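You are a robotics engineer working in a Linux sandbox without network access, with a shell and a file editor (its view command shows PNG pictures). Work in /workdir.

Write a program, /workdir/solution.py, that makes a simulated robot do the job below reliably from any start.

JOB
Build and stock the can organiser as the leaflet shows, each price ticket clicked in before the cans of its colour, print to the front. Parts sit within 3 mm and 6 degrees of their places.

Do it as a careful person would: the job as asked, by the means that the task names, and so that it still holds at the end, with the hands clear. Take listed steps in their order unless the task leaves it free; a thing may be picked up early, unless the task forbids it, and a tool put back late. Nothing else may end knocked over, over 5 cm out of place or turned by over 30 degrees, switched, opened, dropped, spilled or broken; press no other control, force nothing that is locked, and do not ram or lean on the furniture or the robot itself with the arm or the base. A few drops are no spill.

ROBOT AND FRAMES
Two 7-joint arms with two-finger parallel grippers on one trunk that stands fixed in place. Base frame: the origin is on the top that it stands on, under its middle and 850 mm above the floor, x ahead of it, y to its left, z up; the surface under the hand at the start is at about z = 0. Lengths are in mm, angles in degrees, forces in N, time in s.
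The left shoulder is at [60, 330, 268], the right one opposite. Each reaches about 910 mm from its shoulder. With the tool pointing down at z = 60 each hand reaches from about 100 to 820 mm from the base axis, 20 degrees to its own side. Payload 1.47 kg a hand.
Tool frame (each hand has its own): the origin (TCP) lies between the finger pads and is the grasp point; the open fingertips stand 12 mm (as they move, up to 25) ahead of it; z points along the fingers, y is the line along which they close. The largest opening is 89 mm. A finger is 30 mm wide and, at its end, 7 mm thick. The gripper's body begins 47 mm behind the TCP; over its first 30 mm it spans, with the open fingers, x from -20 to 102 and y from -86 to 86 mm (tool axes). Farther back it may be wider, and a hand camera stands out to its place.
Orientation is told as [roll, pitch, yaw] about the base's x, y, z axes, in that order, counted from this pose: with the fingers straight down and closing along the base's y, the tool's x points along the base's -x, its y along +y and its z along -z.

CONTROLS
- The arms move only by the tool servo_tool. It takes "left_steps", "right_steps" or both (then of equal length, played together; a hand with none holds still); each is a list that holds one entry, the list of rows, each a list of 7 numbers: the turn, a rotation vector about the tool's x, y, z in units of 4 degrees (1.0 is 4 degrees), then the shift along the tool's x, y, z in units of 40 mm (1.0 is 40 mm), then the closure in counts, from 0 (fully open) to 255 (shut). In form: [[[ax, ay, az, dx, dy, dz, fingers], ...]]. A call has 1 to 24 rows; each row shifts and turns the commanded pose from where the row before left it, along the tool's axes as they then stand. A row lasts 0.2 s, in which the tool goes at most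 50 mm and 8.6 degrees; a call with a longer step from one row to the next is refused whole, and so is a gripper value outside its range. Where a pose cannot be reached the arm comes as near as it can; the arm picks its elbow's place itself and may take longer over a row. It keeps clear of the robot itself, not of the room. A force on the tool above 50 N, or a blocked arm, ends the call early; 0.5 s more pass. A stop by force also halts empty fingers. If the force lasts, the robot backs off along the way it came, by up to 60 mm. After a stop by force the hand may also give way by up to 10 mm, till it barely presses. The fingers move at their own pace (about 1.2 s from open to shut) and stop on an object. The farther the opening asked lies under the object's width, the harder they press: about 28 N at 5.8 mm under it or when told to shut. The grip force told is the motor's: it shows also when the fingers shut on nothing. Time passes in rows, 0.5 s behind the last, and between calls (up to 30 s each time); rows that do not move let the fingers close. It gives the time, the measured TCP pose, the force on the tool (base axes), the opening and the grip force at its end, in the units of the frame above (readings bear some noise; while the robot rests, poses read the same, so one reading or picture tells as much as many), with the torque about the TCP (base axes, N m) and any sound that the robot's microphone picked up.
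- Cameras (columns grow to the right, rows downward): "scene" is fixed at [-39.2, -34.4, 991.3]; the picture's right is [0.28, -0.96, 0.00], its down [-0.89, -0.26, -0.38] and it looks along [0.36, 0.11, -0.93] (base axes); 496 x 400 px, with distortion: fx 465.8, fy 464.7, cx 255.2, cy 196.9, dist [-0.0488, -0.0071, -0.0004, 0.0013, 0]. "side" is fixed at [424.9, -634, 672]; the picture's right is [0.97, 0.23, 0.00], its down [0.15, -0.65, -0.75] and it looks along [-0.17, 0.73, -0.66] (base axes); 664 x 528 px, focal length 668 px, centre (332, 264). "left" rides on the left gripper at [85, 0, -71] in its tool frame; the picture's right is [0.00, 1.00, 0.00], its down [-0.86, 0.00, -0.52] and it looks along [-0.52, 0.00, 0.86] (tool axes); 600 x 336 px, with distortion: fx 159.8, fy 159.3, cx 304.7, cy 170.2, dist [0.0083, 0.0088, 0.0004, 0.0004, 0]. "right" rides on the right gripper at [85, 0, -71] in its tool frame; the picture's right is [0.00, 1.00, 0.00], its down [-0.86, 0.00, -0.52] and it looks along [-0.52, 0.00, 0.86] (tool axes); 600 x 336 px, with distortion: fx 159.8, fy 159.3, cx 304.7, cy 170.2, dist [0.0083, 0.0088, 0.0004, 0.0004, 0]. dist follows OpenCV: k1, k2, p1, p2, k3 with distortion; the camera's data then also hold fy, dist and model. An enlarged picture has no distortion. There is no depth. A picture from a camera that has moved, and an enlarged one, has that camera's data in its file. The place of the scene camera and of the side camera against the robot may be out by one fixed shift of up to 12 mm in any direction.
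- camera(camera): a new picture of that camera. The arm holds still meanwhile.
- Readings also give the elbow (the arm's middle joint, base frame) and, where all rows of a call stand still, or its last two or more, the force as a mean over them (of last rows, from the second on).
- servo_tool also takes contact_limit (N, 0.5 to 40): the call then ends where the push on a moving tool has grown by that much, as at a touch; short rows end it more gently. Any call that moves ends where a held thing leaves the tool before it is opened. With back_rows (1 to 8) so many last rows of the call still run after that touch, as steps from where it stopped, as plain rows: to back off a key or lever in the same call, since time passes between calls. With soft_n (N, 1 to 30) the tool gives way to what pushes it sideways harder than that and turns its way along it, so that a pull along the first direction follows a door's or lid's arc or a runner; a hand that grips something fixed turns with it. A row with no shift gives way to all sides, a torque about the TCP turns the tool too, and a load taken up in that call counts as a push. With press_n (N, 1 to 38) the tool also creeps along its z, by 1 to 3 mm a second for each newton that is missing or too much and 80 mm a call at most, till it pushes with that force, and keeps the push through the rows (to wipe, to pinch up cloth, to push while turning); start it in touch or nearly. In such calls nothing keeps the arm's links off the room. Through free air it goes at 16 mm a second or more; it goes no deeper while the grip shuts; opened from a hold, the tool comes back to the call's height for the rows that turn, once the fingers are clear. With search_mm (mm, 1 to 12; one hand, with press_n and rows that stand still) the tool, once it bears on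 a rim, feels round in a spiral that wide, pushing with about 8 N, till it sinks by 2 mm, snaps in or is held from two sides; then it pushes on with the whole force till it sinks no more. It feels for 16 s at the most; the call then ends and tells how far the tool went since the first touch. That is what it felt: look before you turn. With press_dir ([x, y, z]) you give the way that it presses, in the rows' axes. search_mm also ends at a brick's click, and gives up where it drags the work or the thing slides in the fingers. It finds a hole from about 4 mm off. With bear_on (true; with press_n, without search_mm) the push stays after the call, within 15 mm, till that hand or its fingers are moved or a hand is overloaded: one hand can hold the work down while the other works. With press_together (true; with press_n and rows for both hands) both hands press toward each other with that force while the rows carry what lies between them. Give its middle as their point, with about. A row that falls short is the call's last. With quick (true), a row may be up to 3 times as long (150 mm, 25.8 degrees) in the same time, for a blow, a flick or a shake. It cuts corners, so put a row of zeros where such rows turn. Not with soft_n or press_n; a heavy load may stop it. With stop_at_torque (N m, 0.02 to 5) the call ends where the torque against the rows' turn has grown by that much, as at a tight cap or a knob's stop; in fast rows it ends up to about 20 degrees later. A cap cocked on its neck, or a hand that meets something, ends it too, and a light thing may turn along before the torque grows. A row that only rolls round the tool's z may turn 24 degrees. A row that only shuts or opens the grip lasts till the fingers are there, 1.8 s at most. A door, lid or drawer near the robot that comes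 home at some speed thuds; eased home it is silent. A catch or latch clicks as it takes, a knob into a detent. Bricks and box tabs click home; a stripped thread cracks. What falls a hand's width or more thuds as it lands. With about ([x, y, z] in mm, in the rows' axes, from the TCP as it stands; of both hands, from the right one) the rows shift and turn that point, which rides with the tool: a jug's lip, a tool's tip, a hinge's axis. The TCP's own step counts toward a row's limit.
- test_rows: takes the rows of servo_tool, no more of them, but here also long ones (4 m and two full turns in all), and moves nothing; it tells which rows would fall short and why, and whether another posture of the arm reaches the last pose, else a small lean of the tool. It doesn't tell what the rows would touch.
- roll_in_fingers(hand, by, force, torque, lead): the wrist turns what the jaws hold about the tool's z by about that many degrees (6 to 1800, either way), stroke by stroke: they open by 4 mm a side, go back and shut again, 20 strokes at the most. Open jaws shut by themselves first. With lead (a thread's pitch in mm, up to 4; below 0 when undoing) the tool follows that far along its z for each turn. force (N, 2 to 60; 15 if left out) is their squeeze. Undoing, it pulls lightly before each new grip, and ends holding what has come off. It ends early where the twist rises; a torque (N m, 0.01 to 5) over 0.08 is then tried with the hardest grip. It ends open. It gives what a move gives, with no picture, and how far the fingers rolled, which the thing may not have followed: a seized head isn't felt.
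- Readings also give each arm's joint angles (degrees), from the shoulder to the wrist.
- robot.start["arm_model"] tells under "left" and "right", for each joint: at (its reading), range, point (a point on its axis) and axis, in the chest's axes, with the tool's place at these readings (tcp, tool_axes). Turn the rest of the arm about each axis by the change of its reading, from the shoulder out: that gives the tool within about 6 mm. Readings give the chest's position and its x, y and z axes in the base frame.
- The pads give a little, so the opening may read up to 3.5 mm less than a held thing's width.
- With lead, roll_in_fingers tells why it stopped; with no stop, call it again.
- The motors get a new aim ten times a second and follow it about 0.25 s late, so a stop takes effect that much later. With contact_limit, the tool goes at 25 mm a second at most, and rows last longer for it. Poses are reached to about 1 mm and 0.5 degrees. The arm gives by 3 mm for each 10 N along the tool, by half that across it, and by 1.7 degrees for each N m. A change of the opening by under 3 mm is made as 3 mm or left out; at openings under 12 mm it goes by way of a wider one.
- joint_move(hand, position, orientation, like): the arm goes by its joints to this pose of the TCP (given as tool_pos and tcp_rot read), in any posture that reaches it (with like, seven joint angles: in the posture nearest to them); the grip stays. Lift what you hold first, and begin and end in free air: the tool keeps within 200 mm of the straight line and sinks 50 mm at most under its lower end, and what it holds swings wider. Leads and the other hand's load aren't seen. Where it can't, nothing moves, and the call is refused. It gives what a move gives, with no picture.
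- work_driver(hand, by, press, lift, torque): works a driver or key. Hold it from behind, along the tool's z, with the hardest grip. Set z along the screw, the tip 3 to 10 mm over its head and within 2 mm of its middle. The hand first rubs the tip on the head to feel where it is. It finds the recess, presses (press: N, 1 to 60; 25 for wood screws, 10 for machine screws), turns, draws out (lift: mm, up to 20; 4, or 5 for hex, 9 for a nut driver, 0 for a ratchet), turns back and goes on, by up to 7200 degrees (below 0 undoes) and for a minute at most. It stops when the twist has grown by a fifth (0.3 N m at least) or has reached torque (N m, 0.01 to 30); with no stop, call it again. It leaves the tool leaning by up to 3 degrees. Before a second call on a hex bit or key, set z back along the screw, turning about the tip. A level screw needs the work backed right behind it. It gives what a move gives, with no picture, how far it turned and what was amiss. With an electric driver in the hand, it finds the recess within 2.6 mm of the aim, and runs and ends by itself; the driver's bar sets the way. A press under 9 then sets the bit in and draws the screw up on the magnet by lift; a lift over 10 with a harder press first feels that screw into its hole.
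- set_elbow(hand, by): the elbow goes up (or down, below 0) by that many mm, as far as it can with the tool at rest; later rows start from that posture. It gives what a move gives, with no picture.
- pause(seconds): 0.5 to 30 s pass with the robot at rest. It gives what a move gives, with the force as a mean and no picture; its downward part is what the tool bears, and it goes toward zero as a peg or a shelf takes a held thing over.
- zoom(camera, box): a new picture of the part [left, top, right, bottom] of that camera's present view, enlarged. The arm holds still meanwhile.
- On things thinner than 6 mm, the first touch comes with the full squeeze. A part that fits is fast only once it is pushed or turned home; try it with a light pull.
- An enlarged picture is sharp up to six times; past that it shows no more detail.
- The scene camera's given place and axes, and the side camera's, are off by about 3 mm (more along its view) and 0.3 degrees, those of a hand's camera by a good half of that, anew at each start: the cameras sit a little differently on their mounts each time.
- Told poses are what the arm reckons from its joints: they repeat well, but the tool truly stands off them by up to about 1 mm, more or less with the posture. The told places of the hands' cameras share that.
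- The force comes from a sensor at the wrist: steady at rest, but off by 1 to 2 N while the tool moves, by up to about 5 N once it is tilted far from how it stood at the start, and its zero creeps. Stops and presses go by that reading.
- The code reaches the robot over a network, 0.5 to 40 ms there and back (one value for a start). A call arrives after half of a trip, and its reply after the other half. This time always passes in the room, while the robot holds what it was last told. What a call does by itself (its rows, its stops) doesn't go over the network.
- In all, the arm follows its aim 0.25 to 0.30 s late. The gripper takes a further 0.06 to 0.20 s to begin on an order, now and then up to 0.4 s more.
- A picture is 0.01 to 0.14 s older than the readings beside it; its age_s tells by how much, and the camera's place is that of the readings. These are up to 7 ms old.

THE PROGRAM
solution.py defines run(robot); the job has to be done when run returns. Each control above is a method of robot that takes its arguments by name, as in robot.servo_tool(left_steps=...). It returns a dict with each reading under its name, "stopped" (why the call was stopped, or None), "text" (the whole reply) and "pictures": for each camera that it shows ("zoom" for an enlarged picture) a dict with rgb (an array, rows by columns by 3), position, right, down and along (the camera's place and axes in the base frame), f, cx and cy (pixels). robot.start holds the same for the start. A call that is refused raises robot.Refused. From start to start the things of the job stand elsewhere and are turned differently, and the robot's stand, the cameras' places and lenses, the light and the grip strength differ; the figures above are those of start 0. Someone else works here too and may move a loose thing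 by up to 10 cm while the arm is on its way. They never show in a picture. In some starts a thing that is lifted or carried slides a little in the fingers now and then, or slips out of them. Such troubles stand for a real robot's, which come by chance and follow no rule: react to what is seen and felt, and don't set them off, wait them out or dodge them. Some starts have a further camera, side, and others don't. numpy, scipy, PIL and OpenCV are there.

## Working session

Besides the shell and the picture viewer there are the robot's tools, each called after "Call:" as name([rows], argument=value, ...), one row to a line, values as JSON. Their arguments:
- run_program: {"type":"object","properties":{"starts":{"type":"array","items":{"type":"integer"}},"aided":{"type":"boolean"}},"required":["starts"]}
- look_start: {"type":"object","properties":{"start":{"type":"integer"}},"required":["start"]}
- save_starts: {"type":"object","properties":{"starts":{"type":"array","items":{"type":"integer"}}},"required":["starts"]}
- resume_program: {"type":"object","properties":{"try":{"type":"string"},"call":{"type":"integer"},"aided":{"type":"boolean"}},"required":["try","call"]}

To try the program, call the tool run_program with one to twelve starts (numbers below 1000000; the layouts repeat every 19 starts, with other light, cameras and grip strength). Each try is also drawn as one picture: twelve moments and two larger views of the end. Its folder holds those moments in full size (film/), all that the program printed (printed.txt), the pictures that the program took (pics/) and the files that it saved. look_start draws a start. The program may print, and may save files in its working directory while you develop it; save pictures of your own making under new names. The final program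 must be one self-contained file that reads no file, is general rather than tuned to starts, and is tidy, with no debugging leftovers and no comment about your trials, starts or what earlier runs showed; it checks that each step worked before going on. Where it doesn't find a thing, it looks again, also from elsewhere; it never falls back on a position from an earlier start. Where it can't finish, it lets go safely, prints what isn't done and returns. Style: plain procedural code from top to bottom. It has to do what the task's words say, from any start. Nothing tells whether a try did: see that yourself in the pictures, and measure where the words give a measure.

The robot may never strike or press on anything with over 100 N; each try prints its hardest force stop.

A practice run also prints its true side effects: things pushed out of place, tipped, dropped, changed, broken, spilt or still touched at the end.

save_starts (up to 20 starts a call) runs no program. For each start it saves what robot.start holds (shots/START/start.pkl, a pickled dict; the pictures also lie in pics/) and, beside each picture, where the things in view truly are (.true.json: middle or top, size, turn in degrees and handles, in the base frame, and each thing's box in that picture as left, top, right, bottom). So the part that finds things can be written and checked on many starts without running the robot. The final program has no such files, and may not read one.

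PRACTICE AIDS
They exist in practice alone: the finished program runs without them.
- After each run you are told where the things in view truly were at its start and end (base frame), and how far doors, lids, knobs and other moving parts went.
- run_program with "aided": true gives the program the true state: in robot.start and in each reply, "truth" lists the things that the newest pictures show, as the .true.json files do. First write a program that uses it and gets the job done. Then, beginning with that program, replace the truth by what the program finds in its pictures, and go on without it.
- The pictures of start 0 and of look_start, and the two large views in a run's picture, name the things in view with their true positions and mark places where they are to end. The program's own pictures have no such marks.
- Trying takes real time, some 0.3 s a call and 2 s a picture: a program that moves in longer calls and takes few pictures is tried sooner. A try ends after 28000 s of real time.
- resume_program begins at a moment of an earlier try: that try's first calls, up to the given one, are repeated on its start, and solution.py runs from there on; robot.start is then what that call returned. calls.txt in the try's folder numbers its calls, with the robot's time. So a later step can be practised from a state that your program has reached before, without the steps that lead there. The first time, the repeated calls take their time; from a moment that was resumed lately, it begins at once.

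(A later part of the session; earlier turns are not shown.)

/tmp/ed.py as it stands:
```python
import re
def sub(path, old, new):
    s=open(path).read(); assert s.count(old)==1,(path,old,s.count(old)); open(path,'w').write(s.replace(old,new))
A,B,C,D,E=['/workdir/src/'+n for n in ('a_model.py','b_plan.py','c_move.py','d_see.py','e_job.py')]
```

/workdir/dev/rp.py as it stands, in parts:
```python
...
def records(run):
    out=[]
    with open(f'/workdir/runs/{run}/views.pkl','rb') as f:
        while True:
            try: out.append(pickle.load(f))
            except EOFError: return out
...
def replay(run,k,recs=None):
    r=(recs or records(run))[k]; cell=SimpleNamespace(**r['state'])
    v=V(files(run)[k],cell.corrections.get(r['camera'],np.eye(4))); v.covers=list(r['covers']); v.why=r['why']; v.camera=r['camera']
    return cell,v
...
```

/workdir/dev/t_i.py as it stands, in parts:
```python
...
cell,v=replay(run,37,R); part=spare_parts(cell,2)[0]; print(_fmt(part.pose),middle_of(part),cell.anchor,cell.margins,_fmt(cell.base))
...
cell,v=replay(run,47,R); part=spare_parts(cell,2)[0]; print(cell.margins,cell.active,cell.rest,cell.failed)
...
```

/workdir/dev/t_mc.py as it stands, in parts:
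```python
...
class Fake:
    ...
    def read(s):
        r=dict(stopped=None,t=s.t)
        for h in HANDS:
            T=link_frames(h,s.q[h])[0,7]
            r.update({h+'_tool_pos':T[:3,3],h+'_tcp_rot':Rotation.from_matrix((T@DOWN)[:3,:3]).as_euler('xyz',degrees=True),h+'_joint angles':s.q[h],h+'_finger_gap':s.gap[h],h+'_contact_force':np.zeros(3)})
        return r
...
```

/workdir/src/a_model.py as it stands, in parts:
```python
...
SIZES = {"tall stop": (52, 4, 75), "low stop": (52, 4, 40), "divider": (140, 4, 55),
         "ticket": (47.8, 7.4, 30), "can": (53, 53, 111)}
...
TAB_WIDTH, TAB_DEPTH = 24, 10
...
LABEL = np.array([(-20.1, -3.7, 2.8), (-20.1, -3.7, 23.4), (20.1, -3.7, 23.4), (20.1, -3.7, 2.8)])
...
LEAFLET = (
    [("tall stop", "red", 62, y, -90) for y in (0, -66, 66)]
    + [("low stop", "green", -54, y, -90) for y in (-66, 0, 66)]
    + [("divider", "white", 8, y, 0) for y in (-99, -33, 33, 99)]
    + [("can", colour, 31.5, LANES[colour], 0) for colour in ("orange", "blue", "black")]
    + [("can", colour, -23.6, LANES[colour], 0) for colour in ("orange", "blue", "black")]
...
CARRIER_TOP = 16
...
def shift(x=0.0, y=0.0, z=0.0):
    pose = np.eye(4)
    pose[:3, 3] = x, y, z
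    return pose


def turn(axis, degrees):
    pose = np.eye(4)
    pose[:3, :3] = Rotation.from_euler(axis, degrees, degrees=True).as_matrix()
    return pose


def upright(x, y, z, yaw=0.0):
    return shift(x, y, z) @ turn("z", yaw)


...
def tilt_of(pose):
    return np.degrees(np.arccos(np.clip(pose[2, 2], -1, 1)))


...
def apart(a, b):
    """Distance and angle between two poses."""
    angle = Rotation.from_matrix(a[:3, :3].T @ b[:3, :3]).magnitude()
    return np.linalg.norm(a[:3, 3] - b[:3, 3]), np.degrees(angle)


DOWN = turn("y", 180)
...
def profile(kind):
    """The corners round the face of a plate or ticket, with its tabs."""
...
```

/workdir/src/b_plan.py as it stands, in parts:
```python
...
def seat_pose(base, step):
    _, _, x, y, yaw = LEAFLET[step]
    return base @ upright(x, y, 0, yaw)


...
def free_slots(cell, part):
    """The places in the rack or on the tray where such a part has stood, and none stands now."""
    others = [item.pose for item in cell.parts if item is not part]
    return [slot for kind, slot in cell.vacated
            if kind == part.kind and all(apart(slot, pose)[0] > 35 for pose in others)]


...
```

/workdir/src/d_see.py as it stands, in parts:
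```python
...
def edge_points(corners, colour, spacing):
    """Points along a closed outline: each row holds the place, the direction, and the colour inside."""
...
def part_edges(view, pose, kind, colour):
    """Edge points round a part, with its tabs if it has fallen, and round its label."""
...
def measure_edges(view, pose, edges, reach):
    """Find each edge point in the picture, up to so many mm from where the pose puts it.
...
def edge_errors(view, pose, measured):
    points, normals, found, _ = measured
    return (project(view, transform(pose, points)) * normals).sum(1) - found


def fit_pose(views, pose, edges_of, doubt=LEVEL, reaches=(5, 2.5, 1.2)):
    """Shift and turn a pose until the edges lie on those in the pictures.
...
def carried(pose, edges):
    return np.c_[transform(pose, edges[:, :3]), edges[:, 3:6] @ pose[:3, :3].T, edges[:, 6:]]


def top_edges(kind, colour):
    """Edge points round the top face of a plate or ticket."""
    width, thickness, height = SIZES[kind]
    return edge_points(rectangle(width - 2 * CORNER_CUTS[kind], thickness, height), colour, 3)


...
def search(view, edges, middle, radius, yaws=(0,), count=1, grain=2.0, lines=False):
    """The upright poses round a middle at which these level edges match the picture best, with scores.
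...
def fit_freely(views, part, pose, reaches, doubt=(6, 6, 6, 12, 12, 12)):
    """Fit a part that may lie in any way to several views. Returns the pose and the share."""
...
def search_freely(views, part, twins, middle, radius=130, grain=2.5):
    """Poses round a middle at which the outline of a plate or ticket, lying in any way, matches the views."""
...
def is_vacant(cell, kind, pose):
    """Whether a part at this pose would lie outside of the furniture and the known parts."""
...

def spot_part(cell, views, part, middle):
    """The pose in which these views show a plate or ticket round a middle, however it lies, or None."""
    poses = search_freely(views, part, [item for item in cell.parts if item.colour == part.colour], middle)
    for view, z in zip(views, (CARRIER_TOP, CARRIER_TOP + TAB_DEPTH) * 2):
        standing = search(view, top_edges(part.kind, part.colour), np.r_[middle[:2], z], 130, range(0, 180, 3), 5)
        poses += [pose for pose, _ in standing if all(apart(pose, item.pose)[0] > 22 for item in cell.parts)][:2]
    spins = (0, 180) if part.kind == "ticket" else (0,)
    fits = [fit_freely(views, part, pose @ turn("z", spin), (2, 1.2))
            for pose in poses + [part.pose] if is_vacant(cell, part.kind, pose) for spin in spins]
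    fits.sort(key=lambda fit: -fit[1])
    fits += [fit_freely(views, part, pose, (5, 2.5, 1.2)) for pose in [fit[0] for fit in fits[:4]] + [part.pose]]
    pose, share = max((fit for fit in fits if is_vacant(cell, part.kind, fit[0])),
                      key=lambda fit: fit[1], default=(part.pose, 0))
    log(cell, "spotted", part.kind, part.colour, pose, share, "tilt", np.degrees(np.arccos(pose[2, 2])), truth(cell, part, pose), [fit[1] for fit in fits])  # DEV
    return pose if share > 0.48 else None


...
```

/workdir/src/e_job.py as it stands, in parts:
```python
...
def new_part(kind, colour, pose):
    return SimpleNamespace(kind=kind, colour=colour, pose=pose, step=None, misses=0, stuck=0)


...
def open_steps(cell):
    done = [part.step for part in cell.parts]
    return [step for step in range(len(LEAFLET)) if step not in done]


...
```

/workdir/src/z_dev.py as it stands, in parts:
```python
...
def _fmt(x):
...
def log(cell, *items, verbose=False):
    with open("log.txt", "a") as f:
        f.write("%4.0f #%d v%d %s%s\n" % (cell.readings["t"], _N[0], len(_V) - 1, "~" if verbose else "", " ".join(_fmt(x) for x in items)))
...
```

```bash
cd /workdir && cp -r src src_bak_042 && cat dev/rp.py && cat dev/v_l.py && cat dev/leaf3.py && cat dev/t_leaf.py && cat dev/x_drop6.py && ls dev
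```

```text
import sys,json,glob,pickle,time,os
import numpy as np
sys.path.insert(0,'/workdir')
exec(''.join(open(f).read() for f in sorted(glob.glob('/workdir/src/[a-e]_*.py'))))
_d=open('/workdir/src/z_dev.py').read()
exec(_d[:_d.index('def log(')]+_d[_d.index('def heard('):_d.index('_N = [0]')])
QUIET=[False]
def log(cell,*items,verbose=False):
    if not QUIET[0]: print(' '.join(_fmt(x) for x in items))
from dev.u import load,SH
from mont import mont
np.set_printoptions(suppress=True,precision=2,linewidth=200)
def files(run): return sorted(glob.glob(f'/workdir/runs/{run}/pics/*_zoom.png'),key=lambda f:int(os.path.basename(f).split('_')[0]))
def records(run):
    out=[]
    with open(f'/workdir/runs/{run}/views.pkl','rb') as f:
        while True:
            try: out.append(pickle.load(f))
            except EOFError: return out
def V(f,corr=np.eye(4)):
    p=load(f); v=as_view(p,corr); v.rgb=p['rgb']; v.calibrated=not np.allclose(corr,np.eye(4)); return v
def replay(run,k,recs=None):
    r=(recs or records(run))[k]; cell=SimpleNamespace(**r['state'])
    v=V(files(run)[k],cell.corrections.get(r['camera'],np.eye(4))); v.covers=list(r['covers']); v.why=r['why']; v.camera=r['camera']
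    return cell,v
def draw(view,items,zoom=1,gamma=.7):
    im=cv2.resize((255*(view.rgb/255.)**gamma).astype('u1'),None,fx=zoom,fy=zoom,interpolation=cv2.INTER_CUBIC)
    for pts,col in items:
        for u,v in project(view,pts):
            if abs(u)<5000 and abs(v)<5000: cv2.circle(im,(int(((u+.5)*zoom-.5)*16),int(((v+.5)*zoom-.5)*16)),12,col,-1,cv2.LINE_AA,4)
    return im
def outline(view,part): return transform(part.pose,part_edges(view,part.pose,part.kind,part.colour)[:,:3])
def things(cell):
    t=cell.readings.get('truth') or []
    return t['things'] if isinstance(t,dict) else t
def recal(run,R):
    out={}
    for h in HANDS:
        ks=[k for k,r in enumerate(R) if r['why']=='calibrate' and r['camera']==h][-2:]
        cv=[replay(run,k,R) for k in ks]; cell=cv[-1][0]
        pose,_=fit_base(cell,cv[-1][1],cell.base,(9,3,1.2))
        out[h]=camera_correction([v for _,v in cv],upright(*pose[:2,3],18,yaw_of(pose)),empty_slots(cell))
    return out
def replay2(run,k,R,corr):
    cell,v=replay(run,k,R)
    if v.camera in corr: v.pose=v.pose@inverse(cell.corrections.get(v.camera,np.eye(4)))@corr[v.camera]
    return cell,v
exec(open('/workdir/dev/rp.py').read())
from PIL import Image
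ims=[]
for a in sys.argv[2:]:
    run,k=a.split(':'); ims.append(draw(V(files(run)[int(k)]),[],1,.7))
n=int(sys.argv[1]); ims=[cv2.resize(i,(440,246)) for i in ims]; ims+=[ims[0]*0]*(-len(ims)%n)
Image.fromarray(np.vstack([np.hstack(ims[j:j+n]) for j in range(0,len(ims),n)])).save('v/a.png')
from dev.rp import *
QUIET[0]=True
TINTS['a']=(1.3,0.2,-1.1); TINTS['b']=(1.5,0.6,-1.9); TINTS['c']=(2,0.5,-2.5)
sheet=np.array([(0,210,0),(148.5,210,257.2),(148.5,-210,257.2),(0,-210,0)],float)
tiles=[]
for run in sorted(glob.glob('runs/04[012]_*'))+sorted(glob.glob('runs/038_*')):
    run=run[5:]
    try: R=records(run)
    except Exception: continue
    a=R[-1]['state']['anchor']; cands=[]
    P=edge_points(sheet,'white',10)[:,:3]+a+(165,-265,0)
    F=files(run)
    for k,r in enumerate(R):
        if r['why']=='views_over' and r['camera'] in r['state']['corrections']:
            d=json.load(open(F[k][:-3]+'json')); v=SimpleNamespace(pose=camera_pose(d),f=d['f'],centre=np.array([d['cx'],d['cy']]))
            uv=project(v,P); cands.append((((uv>0)&(uv<(600,336))).all(1).mean(),k))
    cands.sort(reverse=True)
    if not cands or cands[0][0]<0.3: continue
    views=[replay(run,k,R)[1] for _,k in cands[:2]]; out=[]
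    for t in ('white','a','b','c'):
        e=edge_points(sheet,t,8)
        fits=[fit_pose(views,shift(*(a+(x,y,0))),lambda *_:e,(30,30,0,0,0,4),(20,10,4,2)) for x in (155,180) for y in range(-220,-341,-40)]
        pose,sh=max(fits,key=lambda f:f[1]); out.append('%s %4.0f %4.0f %4.1f %.2f'%(t,*(pose[:2,3]-a[:2]),yaw_of(pose),sh))
        if t=='b': keep=pose; free=fit_pose(views,pose,lambda *_:e,(30,30,10,0,3,4),(6,4,2))
    print(run[4:],int(run.split('start')[1])%19,'%.2f'%cands[0][0],' | '.join(out),(free[0][:3,3]-a).round(),'%.1f %.2f'%(tilt_of(free[0]),free[1]))
    tiles.append(cv2.resize(draw(views[0],[(transform(keep,e[:,:3]),(255,0,0))]),(450,252)))
from PIL import Image
Image.fromarray(np.vstack([np.hstack(tiles[i:i+4]) for i in range(0,len(tiles)//4*4,4)][:3])).save('v/a.png')
import dev.rp as rp
from dev.rp import *
LEAF={0:(183,-282,-.3),1:(154,-220,1),2:(158,-251,.6),3:(179,-235,.8),4:(150,-240,-1.6),5:(160,-262,2.6),6:(172,-239,-1),7:(148,-330,1.3),8:(171,-268,-2),9:(172,-254,-2.7),10:(172,-264,.6),11:(162,-257,-1.3),12:(172,-261,2.1),13:(170,-258,3),14:(163,-254,2.6),15:(157,-325,-.6),16:(171,-305,-1.1),17:(166,-257,0),18:(158,-262,2.1)}
mode=sys.argv[1]
rp.KEEP_OUT[:]=rp.KEEP_OUT[:7]
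old=rp.furniture_blocks
for run in sys.argv[2:]:
    x,y,yaw=LEAF[int(run.split('start')[1])%19] if mode=='true' else (143,-270,0)
    def fb(cell,margin=0):
        if cell.anchor is None: return []
        pose=upright(*(cell.anchor+(x,y,0)),yaw)@turn('y',30)@shift(60,0,-40)
        return old(cell,margin)+[block(pose,(120+2*margin,(420 if mode=='true' else 560)+2*margin,340+margin),berth=8)]
    rp.furniture_blocks=fb
    R=records(run); cell=SimpleNamespace(**R[-1]['state']); step=open_steps(cell)[0]
    L=open(f'runs/{run}/log.txt',errors='ignore').read()
    if len(cell.parts)<len(LEAFLET):
        # redo the last search
        ks=[k for k in range(len(R)-4,len(R))]; views=[replay(run,k,R)[1] for k in ks]
        import re
        m=re.findall(r'LOST (tall stop|low stop|divider|can|ticket) (\w+) <(\S+) (\S+) ([^|]+)\|([^>]+)>',L)[-1]
        part=new_part(m[0],m[1],upright(*map(float,m[2:])))
        mid=np.r_[np.mean([SimpleNamespace(**R[k]['state']).aim[R[k]['camera']][:2,3] for k in ks],0),110 if m[0]=='can' else 16]
        part.pose=(spot_can if m[0]=='can' else spot_part)(cell,views,part,mid)
        if part.pose is None: print(run,'not found'); continue
        cell.parts.append(part); step=open_steps(cell)[0]
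    t=time.time(); plan=plan_step(cell,step)
    print(run,step,plan and (plan.hand,plan.lean,plan.cost,cell.margins),'cpu %.0f'%(time.time()-t),flush=True)


_deliver = deliver
_todo = {}
def _drop(cell, step, mode):
    rng = _todo["rng"]; hand = cell.active; held = cell.held[hand]; part = held.part
    h = 0
    if mode == "transit":
        plan = plan_delivery(cell, hand, held, seat_pose(cell.base, step))
        if not plan: return
        way = route(cell, hand, joints_of(cell, hand), plan.posture)
        h = rng.uniform(0.1, 0.9)
        pts = np.array([joints_of(cell, hand)] + way)
        travel(cell, hand, np.array([np.interp(h * (len(pts) - 1), range(len(pts)), pts[:, k]) for k in range(7)]))
    over = cell.aim[hand]
    at = shift(*middle_of(part)); a = rng.uniform(0, 2 * np.pi); size = rng.uniform(14, 26) if mode == "lift" else rng.uniform(5, 20)
    servo(cell, hand, (at @ nudge([0, 0, 0, size * np.cos(a), size * np.sin(a), 0]) @ inverse(at) @ over, 30))
    log(cell, "FORCED DROP", mode, h, middle_of(part), tilt_of(part.pose))
    set_fingers(cell, hand, open_gap(held.width) + 14)
    servo(cell, hand, (over, 30))
    set_fingers(cell, hand, 0)


def deliver(cell, step, stopover, fallen):
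    mode = None if fallen else _todo.pop(step, None)
    if mode and holds(cell, cell.active):
        _drop(cell, step, mode)
    return _deliver(cell, step, stopover, fallen)


_survey = survey
def survey(cell):
    _survey(cell)
    rng = _todo["rng"] = np.random.default_rng(int(abs(cell.corrections["left"][0, 3]) * 1000))
    for step in (rng.integers(10, 13), rng.integers(13, 16)):
        _todo[int(step)] = str(rng.choice(["lift", "lift", "transit"]))
acc.py
c1.py
c2.py
c3.py
c4.py
c5.py
c6.py
c7.py
c8.py
can_map.py
end.py
frame1.py
frame2.py
frame3.py
frame4.py
frame5.py
frame6.py
h0.py
h1.py
k0.py
k1.py
leaf.py
leaf2.py
leaf3.py
lint.py
lying.pkl
lying.py
lying2.pkl
lying3.pkl
ortho.py
ov.py
rp.py
samples.py
st_seen.py
sum.py
sum2.py
t_a.py
t_b.py
t_base.py
t_c.py
t_cal.py
t_can.py
t_d.py
t_dbg.py
t_e.py
t_f.py
t_fail.py
t_find.py
t_g.py
t_h.py
t_i.py
t_lab.py
t_leaf.py
t_lean.py
t_lean2.py
t_lid.py
t_lid2.py
t_low.py
t_low2.py
t_low3.py
t_mc.py
t_pick.py
t_plan.py
t_post.py
t_print.py
t_probe.py
t_raised.py
t_route.py
t_s.py
t_s2.py
t_s3.py
t_shove.py
t_spot.py
t_tick.py
t_tk.py
t_tray.py
t_why.py
u.py
v_c.py
v_f.py
v_l.py
v_leaf.py
v_lid.py
v_m.py
v_s.py
v_t.py
vz.py
x1.py
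x2.py
x3.py
x_drop.py
x_drop2.py
x_drop3.py
x_drop4.py
x_drop5.py
x_drop6.py
x_lean.py
x_lift.py
x_near.py
x_probe.py
x_shift.py
x_shift2.py
```

```bash
cd /workdir && tail -30 runs/042_start380/log.txt | cut -c1-260; echo; tail -32 runs/042_start382/log.txt | cut -c1-260
```

```text
 681 #495 v87   drag path drawing ((0 0) (-12 -12) (-24 -24) (-36 -36) (-48 -48) (-60 -60) (-72 -72)) None
 681 #495 v87   drag path drawing ((0 0) (-12 0) (-24 0) (-36 0) (-48 0) (-60 0) (-72 -12) (-84 -24)) None
 681 #495 v87   drag path drawing ((0 0) (0 -12) (-12 -24) (-24 -36) (-36 -48) (-48 -60) (-60 -72) (-72 -84)) None
 681 #495 v87   drag path pushing ((0 0) (-12 0) (-24 0) (-36 0) (-48 0)) None
 681 #495 v87   drag path pushing ((0 0) (-12 0) (-24 12) (-36 24) (-48 36) (-60 48)) None
 681 #495 v87   drag path pushing ((0 0) (-12 0) (-24 0) (-36 12) (-48 24) (-60 36) (-72 48)) None
 681 #495 v87   drag path pushing ((0 0) (-12 0) (-24 0) (-36 0) (-48 0) (-60 0) (-72 0) (-84 0)) None
 681 #495 v87   drag path pushing ((0 0) (-12 0) (-24 0) (-36 12) (-48 24) (-60 36) (-72 48) (-84 60)) None
 681 #495 v87   drag path pushing ((0 0) (0 -12) (0 -24) (0 -36) (-12 -48) (-24 -60) (-36 -72) (-48 -84)) None
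 681 #495 v87   drag path drawing ((0 0) (-12 0) (-24 0) (-36 0) (-48 0)) None
 681 #495 v87   drag path drawing ((0 0) (-12 0) (-24 12) (-36 24) (-48 36) (-60 48)) None
 681 #495 v87   drag path drawing ((0 0) (-12 0) (-24 0) (-36 12) (-48 24) (-60 36) (-72 48)) None
 681 #495 v87   drag path drawing ((0 0) (-12 0) (-24 0) (-36 0) (-48 0) (-60 0) (-72 0) (-84 0)) None
 681 #495 v87   drag path drawing ((0 0) (-12 0) (-24 0) (-36 12) (-48 24) (-60 36) (-72 48) (-84 60)) None
 681 #495 v87   drag path drawing ((0 0) (0 -12) (0 -24) (0 -36) (-12 -48) (-24 -60) (-36 -72) (-48 -84)) None
 681 #495 v87 TROUBLE Traceback (most recent call last):
  File "solution.py", line 2456, in run
    do_job(cell)
    ~~~~~~^^^^^^
  File "solution.py", line 2415, in do_job
    build(cell, len(LEAFLET))
    ~~~~~^^^^^^^^^^^^^^^^^^^^
  File "solution.py", line 2407, in build
    try_step(cell, step)
    ~~~~~~~~^^^^^^^^^^^^
  File "solution.py", line 2367, in try_step
    raise RuntimeError(f"no hand can bring a {colour} {kind} to its place")
RuntimeError: no hand can bring a black ticket to its place

 718 #498 v87 end 821.8

 652 #474 v80   load 
 658 #476 v80   down 0.30 0 (-0.90 2.2 -0.90) (snap)
 658 #476 v80 ~  let go (-0.90 2.2 -0.90)
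 661 #480 v81   seen <258.8 152.2 18.0|175.0> 1.0 (0.22 0.15) 0.09 
 661 #480 v81   check <0.2 -0.1 0.0|-0.1> 0.23 -0.15
 661 #480 v81 18 ticket black left lean 0 cost 13.9  None
 668 #485 v82   seen <199.7 -206.6 16.0|-90.2> 0.95 (1.3 0.51) 0.25 
 673 #487 v82 ~  reached 0.60 (-0.60 0.10 -0.40)
 674 #488 v82 ~  grip 48.0 (-0.50 0.20 -0.10)
 675 #489 v82 ~  grip 48.0 (-0.50 0.20 -0.10)
 679 #491 v82 STOP joint_move stopped (left hand): the held thing left the tool; the commanded pose is now the measured one
 679 #491 v82 HEARD thud
 679 #491 v82 SLIPPED OUT (snap thud)
 679 #491 v82 LOST ticket black <199.7 -206.6 16.0|-90.2> (285.2 -90.7 182.8) (snap thud)
 700 #507 v86 spotted ticket black <355.6 -10.6 20.5|84.6> 0.45 tilt 2.7  (0.49 0.45 0.43 0.43 0.41 0.41 0.40 0.40 0.39 0.39 0.38 0.37 0.35 0.35 0.34 0.34 0.33 0.32 0.31 0.30 0.29 0.27 0.27 0.27 0.27 0.26 0.25 0.25 0.25 0.24 0.23 0.23 0.23 0.23 0.22 0.21 0.19 
 724 #519 v90 spotted ticket black <116.1 -285.6 7.6|90.3> 0.38 tilt 112.5  (0.35 0.34 0.31 0.30 0.28 0.27 0.27 0.27 0.26 0.26 0.26 0.26 0.26 0.25 0.25 0.24 0.24 0.23 0.23 0.23 0.23 0.22 0.22 0.22 0.21 0.20 0.20 0.19 0.19 0.19 0.19 0.19 0.18 0.18 0.17 0.16 0.1
 748 #531 v94 spotted ticket black <357.8 16.3 20.3|84.8> 0.69 tilt 6.6  (0.60 0.60 0.58 0.53 0.49 0.41 0.35 0.34 0.32 0.31 0.31 0.31 0.31 0.31 0.28 0.28 0.27 0.26 0.26 0.26 0.25 0.25 0.24 0.24 0.23 0.23 0.23 0.23 0.23 0.22 0.21 0.21 0.21 0.20 0.19 0.19 0.18 0
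 748 #531 v94 TROUBLE Traceback (most recent call last):
  File "solution.py", line 2456, in run
    do_job(cell)
    ~~~~~~^^^^^^
  File "solution.py", line 2415, in do_job
    build(cell, len(LEAFLET))
    ~~~~~^^^^^^^^^^^^^^^^^^^^
  File "solution.py", line 2407, in build
    try_step(cell, step)
    ~~~~~~~~^^^^^^^^^^^^
  File "solution.py", line 2367, in try_step
    raise RuntimeError(f"no hand can bring a {colour} {kind} to its place")
RuntimeError: no hand can bring a black ticket to its place

 783 #534 v94 end 890.9
```

```bash
cd /workdir && grep -n "v8[0-7] " runs/042_start380/log.txt | grep -v "drag path" | cut -c1-230 | head -30; python3 dev/v_l.py 4 042_start380:84 042_start380:85 042_start380:86 042_start380:87 042_start382:83 042_start382:84 042_start382:85 042_start382:86 042_start382:91 042_start382:92 042_start382:93 042_start382:94 042_start381:75 042_start381:76 042_start381:77 042_start381:78
```

```text
246: 633 #459 v80 ~  base <286.9 56.9 18.0|0.5> moved (0.49 0.02) 0.68
247: 633 #459 v80   load 
248: 638 #461 v80   down 0.20 0 (-0.20 -1.0 -3.1) (snap)
249: 638 #461 v80 ~  let go (-0.20 -1.0 -3.1)
250: 641 #465 v81   seen <206.6 56.0 18.0|-89.7> 1.0 (0.34 0.24) 0.09 
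251: 641 #465 v81   check <0.2 -0.3 0.0|-0.2> 0.36 -0.34
252: 641 #465 v81 18 ticket black left lean 0 cost 14.3  None
253: 649 #470 v82   seen <200.0 -208.1 16.0|-86.5> 0.97 (2.8 0.17) 0.17 
254: 653 #472 v82 ~  reached 0.50 (-0.70 0.10 0.10)
255: 654 #473 v82 ~  grip 48.0 (-0.40 0.20 0.90)
256: 655 #474 v82 ~  grip 48.0 (-0.70 0.20 0.90)
257: 661 #479 v83 ~  base <286.9 57.4 18.0|0.5> moved (0.48 0.04) 0.87
258: 661 #479 v83   load 
259: 665 #481 v83 STOP servo_tool stopped in row 7 (left hand): the held thing left the tool; the commanded pose is now the measured one
260: 665 #481 v83   down 13.7 0 (0.00 0.40 0.30) ()
261: 665 #481 v83 ~  let go (0.00 0.40 0.30)
262: 668 #483 v83 SLIPPED OUT ()
263: 668 #483 v83 LOST ticket black <200.0 -208.1 16.0|-86.5> (206.7 121.4 32.2) ()
264: 681 #495 v87 spotted ticket black <223.1 9.0 16.0|-89.4> 0.53 tilt 94.1  (0.51 0.46 0.43 0.41 0.40 0.39 0.38 0.37 0.37 0.36 0.34 0.34 0.32 0.31 0.31 0.30 0.29 0.27 0.25 0.25 0.24 0.23 0.23 0.22 0.21 0.20 0.20 0.20 0.20 0.20 0
289: 681 #495 v87 TROUBLE Traceback (most recent call last):
303: 718 #498 v87 end 821.8
```

View /workdir/v/a.png

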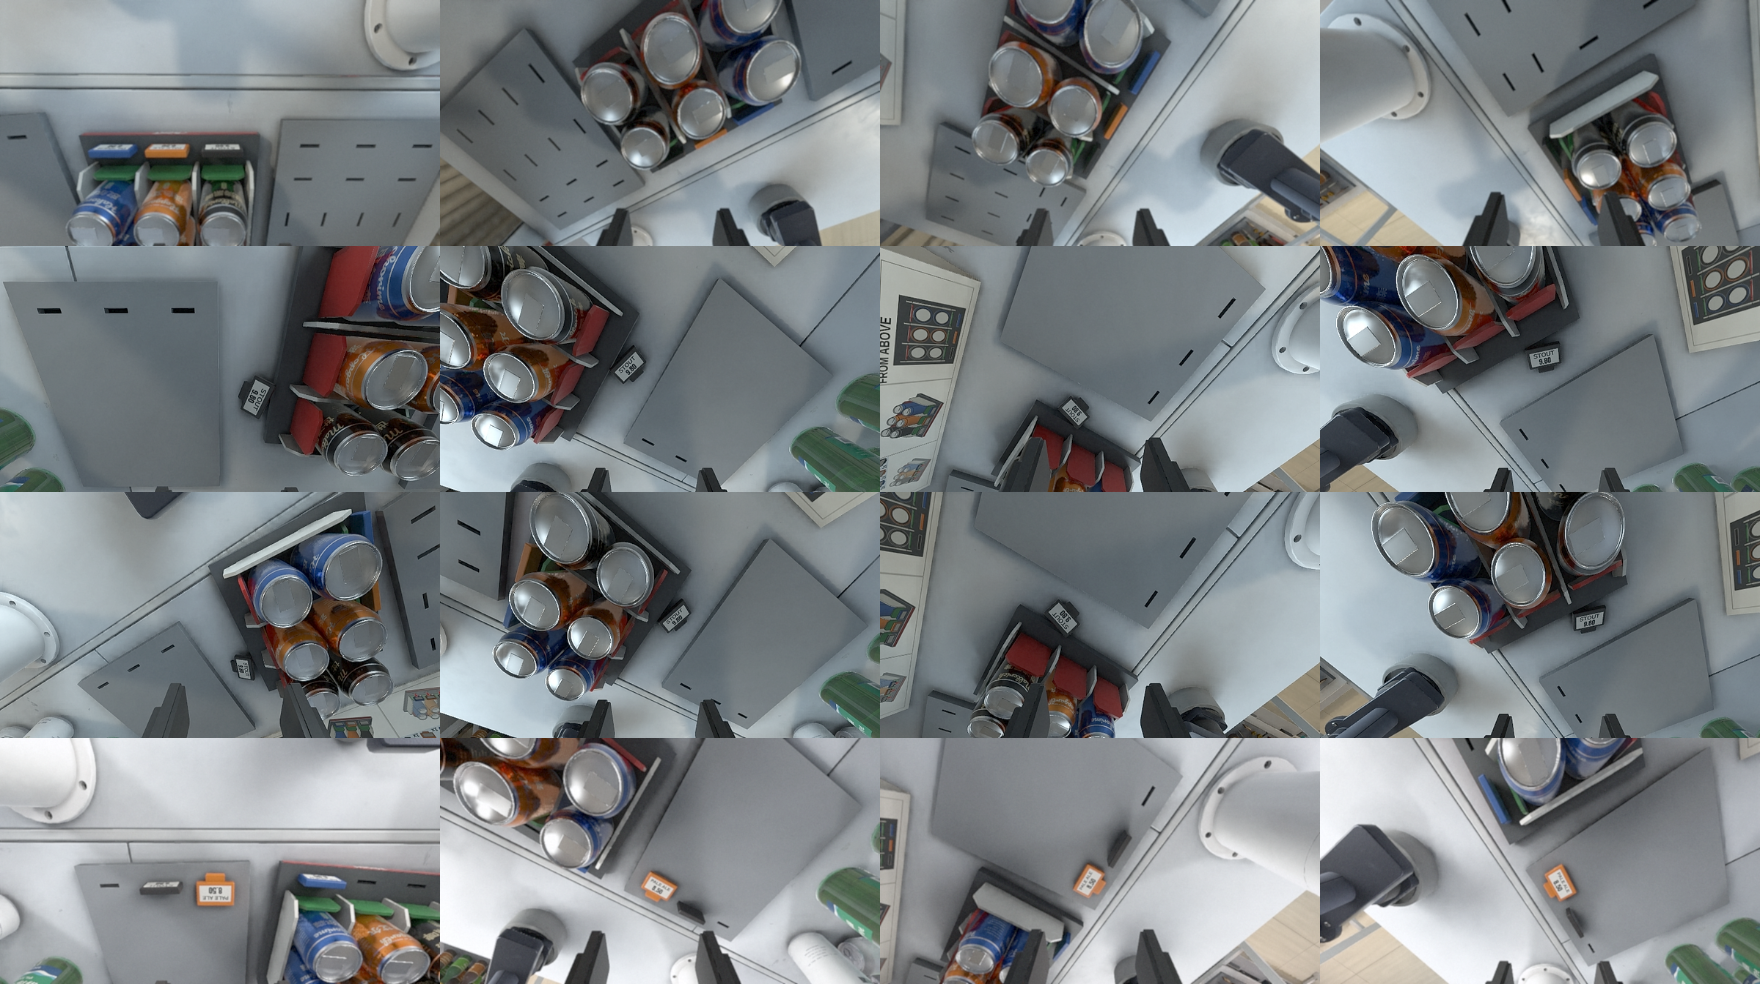

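```bash
cd /workdir && cat dev/t_spot.py; grep -H "spotted \(ticket\|low\|tall\|divider\)" runs/0[34]*/log.txt | cut -c1-120 | awk -F/ '{print $2, $3}' | while read a b; do if [ -f runs/$a/views.pkl ] && [ -d runs/$a/pics ]; then echo $a $b; fi; done; df -h /workdir | tail -1; ls runs | tr '\n' ' ' | cut -c1-1500
```

```text
exec(open('/workdir/dev/rp.py').read())
from multiprocessing import Pool
import io,contextlib,re
J=[]
for d in sorted(glob.glob('/workdir/runs/'+sys.argv[1])):
    lost=None
    for l in open(d+'/log.txt'):
        m=re.search(r'LOST (.*) (\w+) <(\S+) (\S+) (\S+)\|(\S+)>',l)
        if m: lost=m
        m=re.search(r'v(\d+) spotted',l)
        if m and lost: J.append((os.path.basename(d),int(m.group(1)),lost.group(1),lost.group(2),[float(lost.group(i)) for i in range(3,7)])); lost=None
def one(j):
    run,k,kind,col,p=j; R=records(run); cv=[replay(run,i,R) for i in range(k-3,k+1)]; cell=cv[-1][0]; t0=time.time()
    with contextlib.redirect_stdout(io.StringIO()) as o: spot_part(cell,[v for _,v in cv],new_part(kind,col,upright(*p)),np.r_[p[:2],16])
    return f'{run} {k} {time.time()-t0:.0f}s '+o.getvalue()[8:135]
with Pool(2) as p:
    for r in p.imap(one,J): print(r.strip(),flush=True)
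038_start307 log.txt: 443 #340 v64 spotted tall stop red <393.5 188.2 17.7|-88.2> 0.89 tilt 0.23 (0.89 0.89 0.89 0
038_start313 log.txt: 374 #232 v39 spotted low stop green <324.1 199.4 30.6|86.4> 0.38 tilt 8.9 (0.28 0.26 0.23 0.
038_start313 log.txt: 394 #245 v43 spotted low stop green <251.2 415.7 18.1|-175.8> 0.93 tilt 91.6 (0.93 0.92 0.92
038_start314 log.txt: 388 #307 v60 spotted tall stop red <382.4 271.4 17.5|87.6> 0.88 tilt 1.3 (0.88 0.88 0.87 0.8
039_start311 log.txt: 106 #102 v28 spotted tall stop red <241.7 388.7 18.6|179.5> 0.94 tilt 90.9 (0.93 0.93 0.93 0
039_start311 log.txt: 145 #128 v34 spotted tall stop red <274.0 166.1 21.3|131.7> 0.95 tilt 89.6 (0.95 0.95 0.95 0
041_start106 log.txt: 124 #111 v28 spotted tall stop red <247.5 264.2 24.1|91.3> 0.92 tilt 67.1 (0.92 0.91 0.66 0.
041_start108 log.txt: 89 #81 v24 spotted tall stop red <273.6 341.4 16.5|107.3> 0.89 tilt 93.6 (0.89 0.89 0.89 0.
041_start108 log.txt: 178 #137 v32 spotted tall stop red <246.2 307.1 28.9|-172.6> 0.93 tilt 111.1 (0.93 0.92 0.92
041_start109 log.txt: 248 #183 v39 spotted low stop green <280.2 101.4 18.9|89.5> 0.96 tilt 0.92 (0.96 0.96 0.96 0
041_start109 log.txt: 286 #212 v46 spotted low stop green <262.9 106.3 21.8|-118.6> 0.95 tilt 91.0 (0.95 0.94 0.94
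041_start109 log.txt: 524 #374 v73 spotted tall stop red <409.1 42.3 22.0|-89.4> 0.90 tilt 90.6 (0.90 0.88 0.87 0.
041_start113 log.txt: 284 #217 v44 spotted low stop green <170.3 269.5 18.2|-118.4> 0.91 tilt 110.7 (0.91 0.91 0.4
041_start123 log.txt: 519 #343 v66 spotted tall stop red <394.6 62.6 2.9|90.1> 0.84 tilt 90.3 (0.84 0.83 0.83 0.83
042_start380 log.txt: 681 #495 v87 spotted ticket black <223.1 9.0 16.0|-89.4> 0.53 tilt 94.1 (0.51 0.46 0.43 0.41
042_start381 log.txt: 766 #507 v78 spotted ticket orange <186.0 -140.4 20.0|89.8> 0.78 tilt 82.2 (0.78 0.77 0.77 0
042_start382 log.txt: 700 #507 v86 spotted ticket black <355.6 -10.6 20.5|84.6> 0.45 tilt 2.7 (0.49 0.45 0.43 0.43
042_start382 log.txt: 724 #519 v90 spotted ticket black <116.1 -285.6 7.6|90.3> 0.38 tilt 112.5 (0.35 0.34 0.31 0.
042_start382 log.txt: 748 #531 v94 spotted ticket black <357.8 16.3 20.3|84.8> 0.69 tilt 6.6 (0.60 0.60 0.58 0.53
042_start386 log.txt: 292 #239 v49 spotted divider white <445.2 489.3 18.6|-178.8> 0.90 tilt 91.4 (0.90 0.90 0.90
042_start386 log.txt: 339 #266 v55 spotted divider white <509.6 188.1 1.6|-74.7> 0.79 tilt 86.3 (0.79 0.79 0.76 0.
/dev/vda        252G  3.8G   78G   5% /
002_start0 003_start0 004_start0 005_start0 006_start0 007_start0 008_start4 009_start0 009_start12 009_start18 009_start4 010_start12 010_start4 011_start12 011_start4 012_start4 013_start4 014_start0 015_start0 016_start0 017_start21 017_start31 017_start37 017_start4 018_start0 019_start0 020_start38 020_start39 020_start40 020_start41 020_start42 020_start47 020_start50 020_start51 021_start38 021_start41 021_start51 022_start58 022_start59 022_start60 022_start61 022_start62 022_start63 022_start64 022_start65 022_start67 022_start68 022_start71 022_start72 023_start0 024_start0 024_start11 024_start14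 024_start15 024_start4 024_start7 025_start58 025_start60 026_start0 026_start11 026_start14 026_start15 026_start4 026_start7 027_start0 027_start11 027_start14 027_start15 027_start4 027_start7 028_start100 028_start101 028_start102 028_start103 028_start105 028_start106 028_start107 028_start108 028_start109 028_start110 028_start111 029_start112 029_start113 029_start114 029_start115 029_start116 029_start117 029_start118 029_start122 029_start123 029_start126 029_start127 029_start130 030_start133 030_start134 030_start135 030_start136 030_start141 031_start209 031_start210 031_start211 031_start212 031_start213 031_start221 031_start222 031_start223 031_start225 031_start226 031_start227 032_start0 032_start12 032_start15 032_start18 032_start4 032_start7 033_start0 033_start12 033_start15 033_start18 033_start4 033_start7 034_start0 034_start1 034_start13 034_start1
```

```bash
cd /workdir && cat > /tmp/e1.py <<'EOF'
exec(open('/tmp/ed.py').read())
sub(D, '''def spot_part(cell, views, part, middle):
    """The pose in which these views show a plate or ticket round a middle, however it lies, or None."""
    poses = search_freely(views, part, [item for item in cell.parts if item.colour == part.colour], middle)
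    for view, z in zip(views, (CARRIER_TOP, CARRIER_TOP + TAB_DEPTH) * 2):
        standing = search(view, top_edges(part.kind, part.colour), np.r_[middle[:2], z], 130, range(0, 180, 3), 5)
        poses += [pose for pose, _ in standing if all(apart(pose, item.pose)[0] > 22 for item in cell.parts)][:2]
    spins = (0, 180) if part.kind == "ticket" else (0,)
    fits = [fit_freely(views, part, pose @ turn("z", spin), (2, 1.2))
            for pose in poses + [part.pose] if is_vacant(cell, part.kind, pose) for spin in spins]
    fits.sort(key=lambda fit: -fit[1])
    fits += [fit_freely(views, part, pose, (5, 2.5, 1.2)) for pose in [fit[0] for fit in fits[:4]] + [part.pose]]
    pose, share = max((fit for fit in fits if is_vacant(cell, part.kind, fit[0])),
                      key=lambda fit: fit[1], default=(part.pose, 0))
''', '''def likely_poses(cell, views, part, middle):
    """Where round a middle a plate or ticket may be: lying in any way, standing, or dropped into a slot."""
    poses = search_freely(views, part, [item for item in cell.parts if item.colour == part.colour], middle)
    for view, z in zip(views, (CARRIER_TOP, CARRIER_TOP + TAB_DEPTH) * 2):
        standing = search(view, top_edges(part.kind, part.colour), np.r_[middle[:2], z], 130, range(0, 180, 3), 5)
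        poses += [pose for pose, _ in standing if all(apart(pose, item.pose)[0] > 22 for item in cell.parts)][:2]
    # Of a ticket that lies on its back, the label shows more than the body.
    on_back = shift(z=SIZES["ticket"][1] / 2) @ turn("x", -90) @ shift(z=-SIZES["ticket"][2] / 2)
    face = profile("ticket")[::-1] + (0, LABEL[0, 1], 0)
    edges = carried(on_back, np.r_[edge_points(LABEL, "white", 2), edge_points(face, part.colour, 3)]).round(6)
    for view, z in zip(views, (0, CARRIER_TOP) * 2) if part.kind == "ticket" else ():
        lying = search(view, edges, np.r_[middle[:2], z], 130, range(0, 360, 6), 2, grain=1.5)
        poses += [pose @ on_back for pose, _ in lying]
    seats = [seat_pose(cell.base, step) for step in open_steps(cell) if LEAFLET[step][0] == part.kind]
    slots = [slot for slot in seats + free_slots(cell, part) if np.linalg.norm(slot[:3, 3] - middle) < 130]
    return poses + [slot @ shift(z=z) for slot in slots for z in (0, 5)] + [part.pose]


def weakest_share(views, part, pose):
    """How well the views agree with a part's edges along its width or along its height, whichever is less."""
    def along(axis):
        def edges_of(view, trial):
            edges = part_edges(view, trial, part.kind, part.colour)
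            return edges[np.abs(edges[:, 3 + axis]) > 0.9]

        return fit_pose(views, pose, edges_of, np.zeros(6), (1.2,))[1]

    return min(along(0), along(2))


def spot_part(cell, views, part, middle):
    """The pose in which these views show a plate or ticket round a middle, however it lies, or None."""
    spins = (0, 180) if part.kind == "ticket" else (0,)
    fits = [fit_freely(views, part, pose @ turn("z", spin), (2, 1.2))
            for pose in likely_poses(cell, views, part, middle) if is_vacant(cell, part.kind, pose)
            for spin in spins]
    fits.sort(key=lambda fit: -fit[1])
    fits += [fit_freely(views, part, pose, (5, 2.5, 1.2)) for pose in [fit[0] for fit in fits[:4]] + [part.pose]]
    cell.last_fits = [(pose, share, weakest_share(views, part, pose)) for pose, share in sorted(fits, key=lambda fit: -fit[1]) if is_vacant(cell, part.kind, pose)]  # DEV
    pose, share = max((fit for fit in fits if is_vacant(cell, part.kind, fit[0])),
                      key=lambda fit: fit[1], default=(part.pose, 0))
''')
EOF
python3 /tmp/e1.py
cat > dev/t_spot2.py <<'EOF'
from dev.rp import *
from multiprocessing import Pool
import io,contextlib,re
J=[]
for pat in sys.argv[1:]:
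  for d in sorted(glob.glob('/workdir/runs/'+pat)):
    lost=None
    for l in open(d+'/log.txt',errors='ignore'):
        m=re.search(r'LOST (.*) (\w+) <(\S+) (\S+) (\S+)\|(\S+)>',l)
        if m: lost=m
        m=re.search(r'v(\d+) spotted',l)
        if m and lost: J.append((os.path.basename(d),int(m.group(1)),lost.group(1),lost.group(2),[float(lost.group(i)) for i in range(3,7)]))
def middle_from(R,ks,z):
    # hover poses: upright(point, yaw) @ shift(ahead + x) @ DOWN with ahead + x in (-30,-60,10)
    P=[SimpleNamespace(**R[k]['state']).aim[R[k]['camera']] for k in ks]
    best=min((np.ptp([(p@DOWN@shift(-a))[:2,3] for p,a in zip(P,c)],axis=0).sum(),c) for c in product((-30,-60,10),repeat=len(P)))
    return np.r_[(P[0]@DOWN@shift(-best[1][0]))[:2,3],z]
def one(j):
    run,k,kind,col,p=j; R=records(run); ks=[i for i in range(k-3,k+1) if R[i]['why']=='views_over']; cv=[replay(run,i,R) for i in ks]; cell=cv[-1][0]; t0=time.time()
    mid=middle_from(R,ks,16); QUIET[0]=True
    part=new_part(kind,col,upright(*p))
    pose=spot_part(cell,[v for _,v in cv],part,mid)
    out=[];seen=[]
    for f in cell.last_fits:
        if all(apart(f[0],s)[0]>8 or apart(f[0],s)[1]>25 for s in seen) and len(seen)<4: seen.append(f[0]); out.append('%s t%.0f '%(_fmt(f[0]),tilt_of(f[0]))+'/'.join('%.2f'%x for x in f[1:]))
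    return f'{run} {k} {kind} {time.time()-t0:.0f}s {"None" if pose is None else "OK  "} '+' ; '.join(out)
from dev.rp import _fmt
with Pool(2) as p:
    for r in p.imap(one,J): print(r.strip(),flush=True)
EOF
export OMP_NUM_THREADS=1 OPENBLAS_NUM_THREADS=1; time python3 -m dev.t_spot2 '038*' '039*' '04[012]*'
```

```text
038_start307 64 tall stop 8s OK   <393.5 188.3 17.8|91.8> t0 0.89/0.81 ; <393.5 188.1 17.7|-88.2> t0 0.89/0.79 ; <393.5 188.4 91.6|-88.3> t180 0.57/0.55 ; <392.4 237.5 67.4|52.9> t90 0.55/0.50multiprocessing.pool.RemoteTraceback: 
"""
Traceback (most recent call last):
  File "/workdir/dev/t_spot2.py", line 22, in one
    pose=spot_part(cell,[v for _,v in cv],part,mid)
  File "<string>", line 1660, in spot_part
  File "<string>", line 1649, in weakest_share
  File "<string>", line 1647, in along
  File "<string>", line 1316, in fit_pose
  File "<string>", line 1277, in measure_edges
  File "<string>", line 1277, in <genexpr>
  File "<string>", line 1174, in sample
cv2.error: OpenCV(4.12.0) /io/opencv/modules/imgproc/src/imgwarp.cpp:1703: error: (-215:Assertion failed) !_map1.empty() in function 'remap'

"""

The above exception was the direct cause of the following exception:

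Traceback (most recent call last):
  File "/workdir/dev/t_spot2.py", line 29, in <module>
    for r in p.imap(one,J): print(r.strip(),flush=True)
             ~~~~~~^^^^^^^
cv2.error: OpenCV(4.12.0) /io/opencv/modules/imgproc/src/imgwarp.cpp:1703: error: (-215:Assertion failed) !_map1.empty() in function 'remap'


real	0m8.243s
user	0m14.204s
sys	0m1.414s
```

```bash
cd /workdir && cat > /tmp/e1.py <<'EOF'
exec(open('/tmp/ed.py').read())
sub(D, '''    def along(axis):
        def edges_of(view, trial):
            edges = part_edges(view, trial, part.kind, part.colour)
            return edges[np.abs(edges[:, 3 + axis]) > 0.9]

        return fit_pose(views, pose, edges_of, np.zeros(6), (1.2,))[1]

    return min(along(0), along(2))
''', '''    agreeing = {0: [False], 2: [False]}
    for view, axis in product(views, agreeing):
        edges = part_edges(view, pose, part.kind, part.colour)
        edges = edges[np.abs(edges[:, 3 + axis]) > 0.9]
        if len(edges):
            measured = measure_edges(view, pose, edges, 1.2)
            agreeing[axis] += list((np.abs(edge_errors(view, pose, measured)) < 1.1) & (measured[3] > 0.2))
    return min(map(np.mean, agreeing.values()))
''')
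EOF
python3 /tmp/e1.py
export OMP_NUM_THREADS=1 OPENBLAS_NUM_THREADS=1; time python3 -m dev.t_spot2 '038*' '039*' '04[012]*'
```

```text
038_start307 64 tall stop 7s OK   <393.5 188.3 17.8|91.8> t0 0.89/0.89 ; <393.5 188.1 17.7|-88.2> t0 0.89/0.89 ; <393.5 188.4 91.6|-88.3> t180 0.57/0.57 ; <392.4 237.5 67.4|52.9> t90 0.55/0.56
038_start313 39 low stop 6s None <324.1 199.4 30.6|86.4> t9 0.38/0.25 ; <211.4 118.9 25.6|87.0> t1 0.26/0.18 ; <171.0 103.5 16.0|83.0> t85 0.21/0.00 ; <174.1 106.1 36.7|167.2> t103 0.21/0.00
038_start313 43 low stop 6s OK   <251.2 415.7 18.1|-175.8> t92 0.93/0.94 ; <251.2 415.7 18.1|4.2> t92 0.93/0.94 ; <251.2 417.6 23.3|5.7> t165 0.33/0.26 ; <235.2 418.7 27.1|-46.4> t83 0.33/0.33
038_start314 60 tall stop 7s OK   <382.4 271.4 17.5|87.6> t1 0.88/0.84 ; <382.3 271.5 17.2|-92.4> t1 0.86/0.86 ; <381.8 273.3 90.6|-92.5> t178 0.58/0.59 ; <381.5 272.8 92.3|87.4> t179 0.54/0.52
039_start311 28 tall stop 7s OK   <241.7 388.7 18.6|179.5> t91 0.94/0.99 ; <249.8 389.5 13.3|23.0> t77 0.37/0.31 ; <257.9 390.1 44.7|-16.2> t96 0.37/0.17 ; <259.0 458.5 46.1|31.4> t103 0.30/0.32
039_start311 34 tall stop 7s OK   <274.0 166.1 21.3|131.7> t90 0.95/0.99 ; <274.0 166.1 21.3|-48.3> t90 0.95/0.99 ; <272.9 167.7 26.4|134.6> t92 0.39/0.33 ; <218.6 134.4 15.5|92.4> t4 0.30/0.23
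041_start106 28 tall stop 7s OK   <247.5 264.2 24.1|91.3> t67 0.92/0.95 ; <307.4 258.1 49.4|-88.6> t113 0.66/0.62 ; <293.4 270.9 65.4|-9.9> t149 0.31/0.22 ; <293.7 268.3 69.0|175.4> t151 0.29/0.25
041_start108 24 tall stop 7s OK   <273.6 341.4 16.5|107.3> t94 0.89/0.94 ; <273.6 341.4 16.5|-72.7> t94 0.89/0.94 ; <336.2 359.1 12.0|107.6> t86 0.65/0.70 ; <305.7 323.9 25.9|17.3> t5 0.29/0.11
041_start108 32 tall stop 7s OK   <246.2 307.1 28.9|-172.6> t111 0.93/0.99 ; <246.2 307.1 28.9|7.4> t111 0.93/0.99 ; <236.4 302.9 9.4|-5.6> t95 0.26/0.26 ; <248.9 326.8 70.5|5.1> t167 0.24/0.27
041_start109 39 low stop 7s OK   <280.2 101.4 18.9|89.5> t1 0.96/0.94 ; <280.3 101.5 18.9|-90.5> t1 0.94/0.94 ; <280.9 101.5 54.1|89.1> t177 0.61/0.59 ; <280.8 102.0 53.8|-90.5> t178 0.61/0.61
041_start109 46 low stop 6s OK   <262.9 106.3 21.8|-118.6> t91 0.95/0.99 ; <262.9 106.3 21.8|61.3> t91 0.94/0.99 ; <232.0 105.4 21.0|121.8> t87 0.33/0.42 ; <248.6 135.7 33.9|25.0> t89 0.23/0.21
041_start109 73 tall stop 6s OK   <409.1 42.3 22.0|-89.4> t90 0.89/0.94 ; <409.1 42.3 22.0|90.6> t91 0.87/0.94 ; <409.2 43.5 16.7|-91.1> t94 0.56/0.61 ; <472.5 54.5 5.4|-111.2> t78 0.30/0.26
041_start113 44 low stop 6s OK   <170.3 269.5 18.2|-118.4> t111 0.91/0.98 ; <166.4 289.4 16.6|-34.9> t99 0.51/0.67 ; <142.1 270.5 6.4|-64.8> t70 0.37/0.52 ; <153.7 295.2 9.3|7.8> t86 0.35/0.37
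041_start123 66 tall stop 6s OK   <394.6 62.6 2.9|90.1> t90 0.84/0.95 ; <394.6 62.6 2.8|-89.9> t90 0.83/0.95 ; <456.8 80.2 14.3|101.0> t94 0.22/0.14 ; <253.7 104.1 25.6|84.4> t5 0.13/0.11
042_start380 87 ticket 13s OK   <223.1 9.0 16.0|-89.4> t94 0.53/0.17 ; <219.0 8.1 30.7|-89.3> t126 0.51/0.19 ; <234.1 133.3 3.7|90.0> t92 0.41/0.54 ; <283.4 113.7 0.5|-94.4> t85 0.40/0.38
042_start381 78 ticket 13s OK   <186.0 -140.4 20.0|89.8> t82 0.78/0.98 ; <187.1 -140.7 20.2|-90.0> t91 0.77/0.87 ; <197.1 -155.7 24.1|167.7> t76 0.33/0.33 ; <214.0 -132.2 24.8|90.1> t1 0.32/0.22
042_start382 86 ticket 14s OK   <289.9 -58.1 7.5|-19.7> t65 0.76/0.81 ; <289.7 -58.3 6.1|160.1> t63 0.66/0.72 ; <355.6 -10.6 20.5|84.6> t3 0.45/0.48 ; <247.7 29.5 10.0|86.3> t92 0.43/0.53
042_start382 90 ticket 14s None <172.2 -226.2 -4.3|-90.0> t78 0.44/0.35 ; <172.6 -273.1 0.1|-89.9> t93 0.42/0.35 ; <166.3 -226.2 10.0|90.3> t125 0.37/0.24 ; <116.2 -288.1 7.4|90.2> t112 0.35/0.09
042_start382 94 ticket 14s OK   <290.0 -57.6 7.4|-19.6> t65 0.77/0.87 ; <289.8 -57.8 6.7|160.5> t63 0.70/0.71 ; <357.8 16.3 20.3|84.8> t7 0.69/0.76 ; <357.8 16.3 20.3|-95.2> t7 0.69/0.76
042_start386 49 divider 8s OK   <445.2 489.3 18.6|-178.8> t91 0.90/0.95 ; <445.1 489.4 18.7|1.3> t87 0.74/0.89 ; <440.7 504.2 51.7|178.8> t172 0.19/0.18 ; <416.7 604.9 14.6|-3.1> t7 0.19/0.00
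042_start386 55 divider 8s OK   <509.6 188.1 1.6|-74.7> t86 0.79/0.85 ; <509.7 189.4 15.7|-74.2> t87 0.40/0.39 ; <489.0 265.0 -3.8|-75.5> t85 0.25/0.15 ; <347.6 363.0 15.5|-6.0> t7 0.22/0.04
real	1m30.945s
user	2m44.496s
sys	0m10.349s
```

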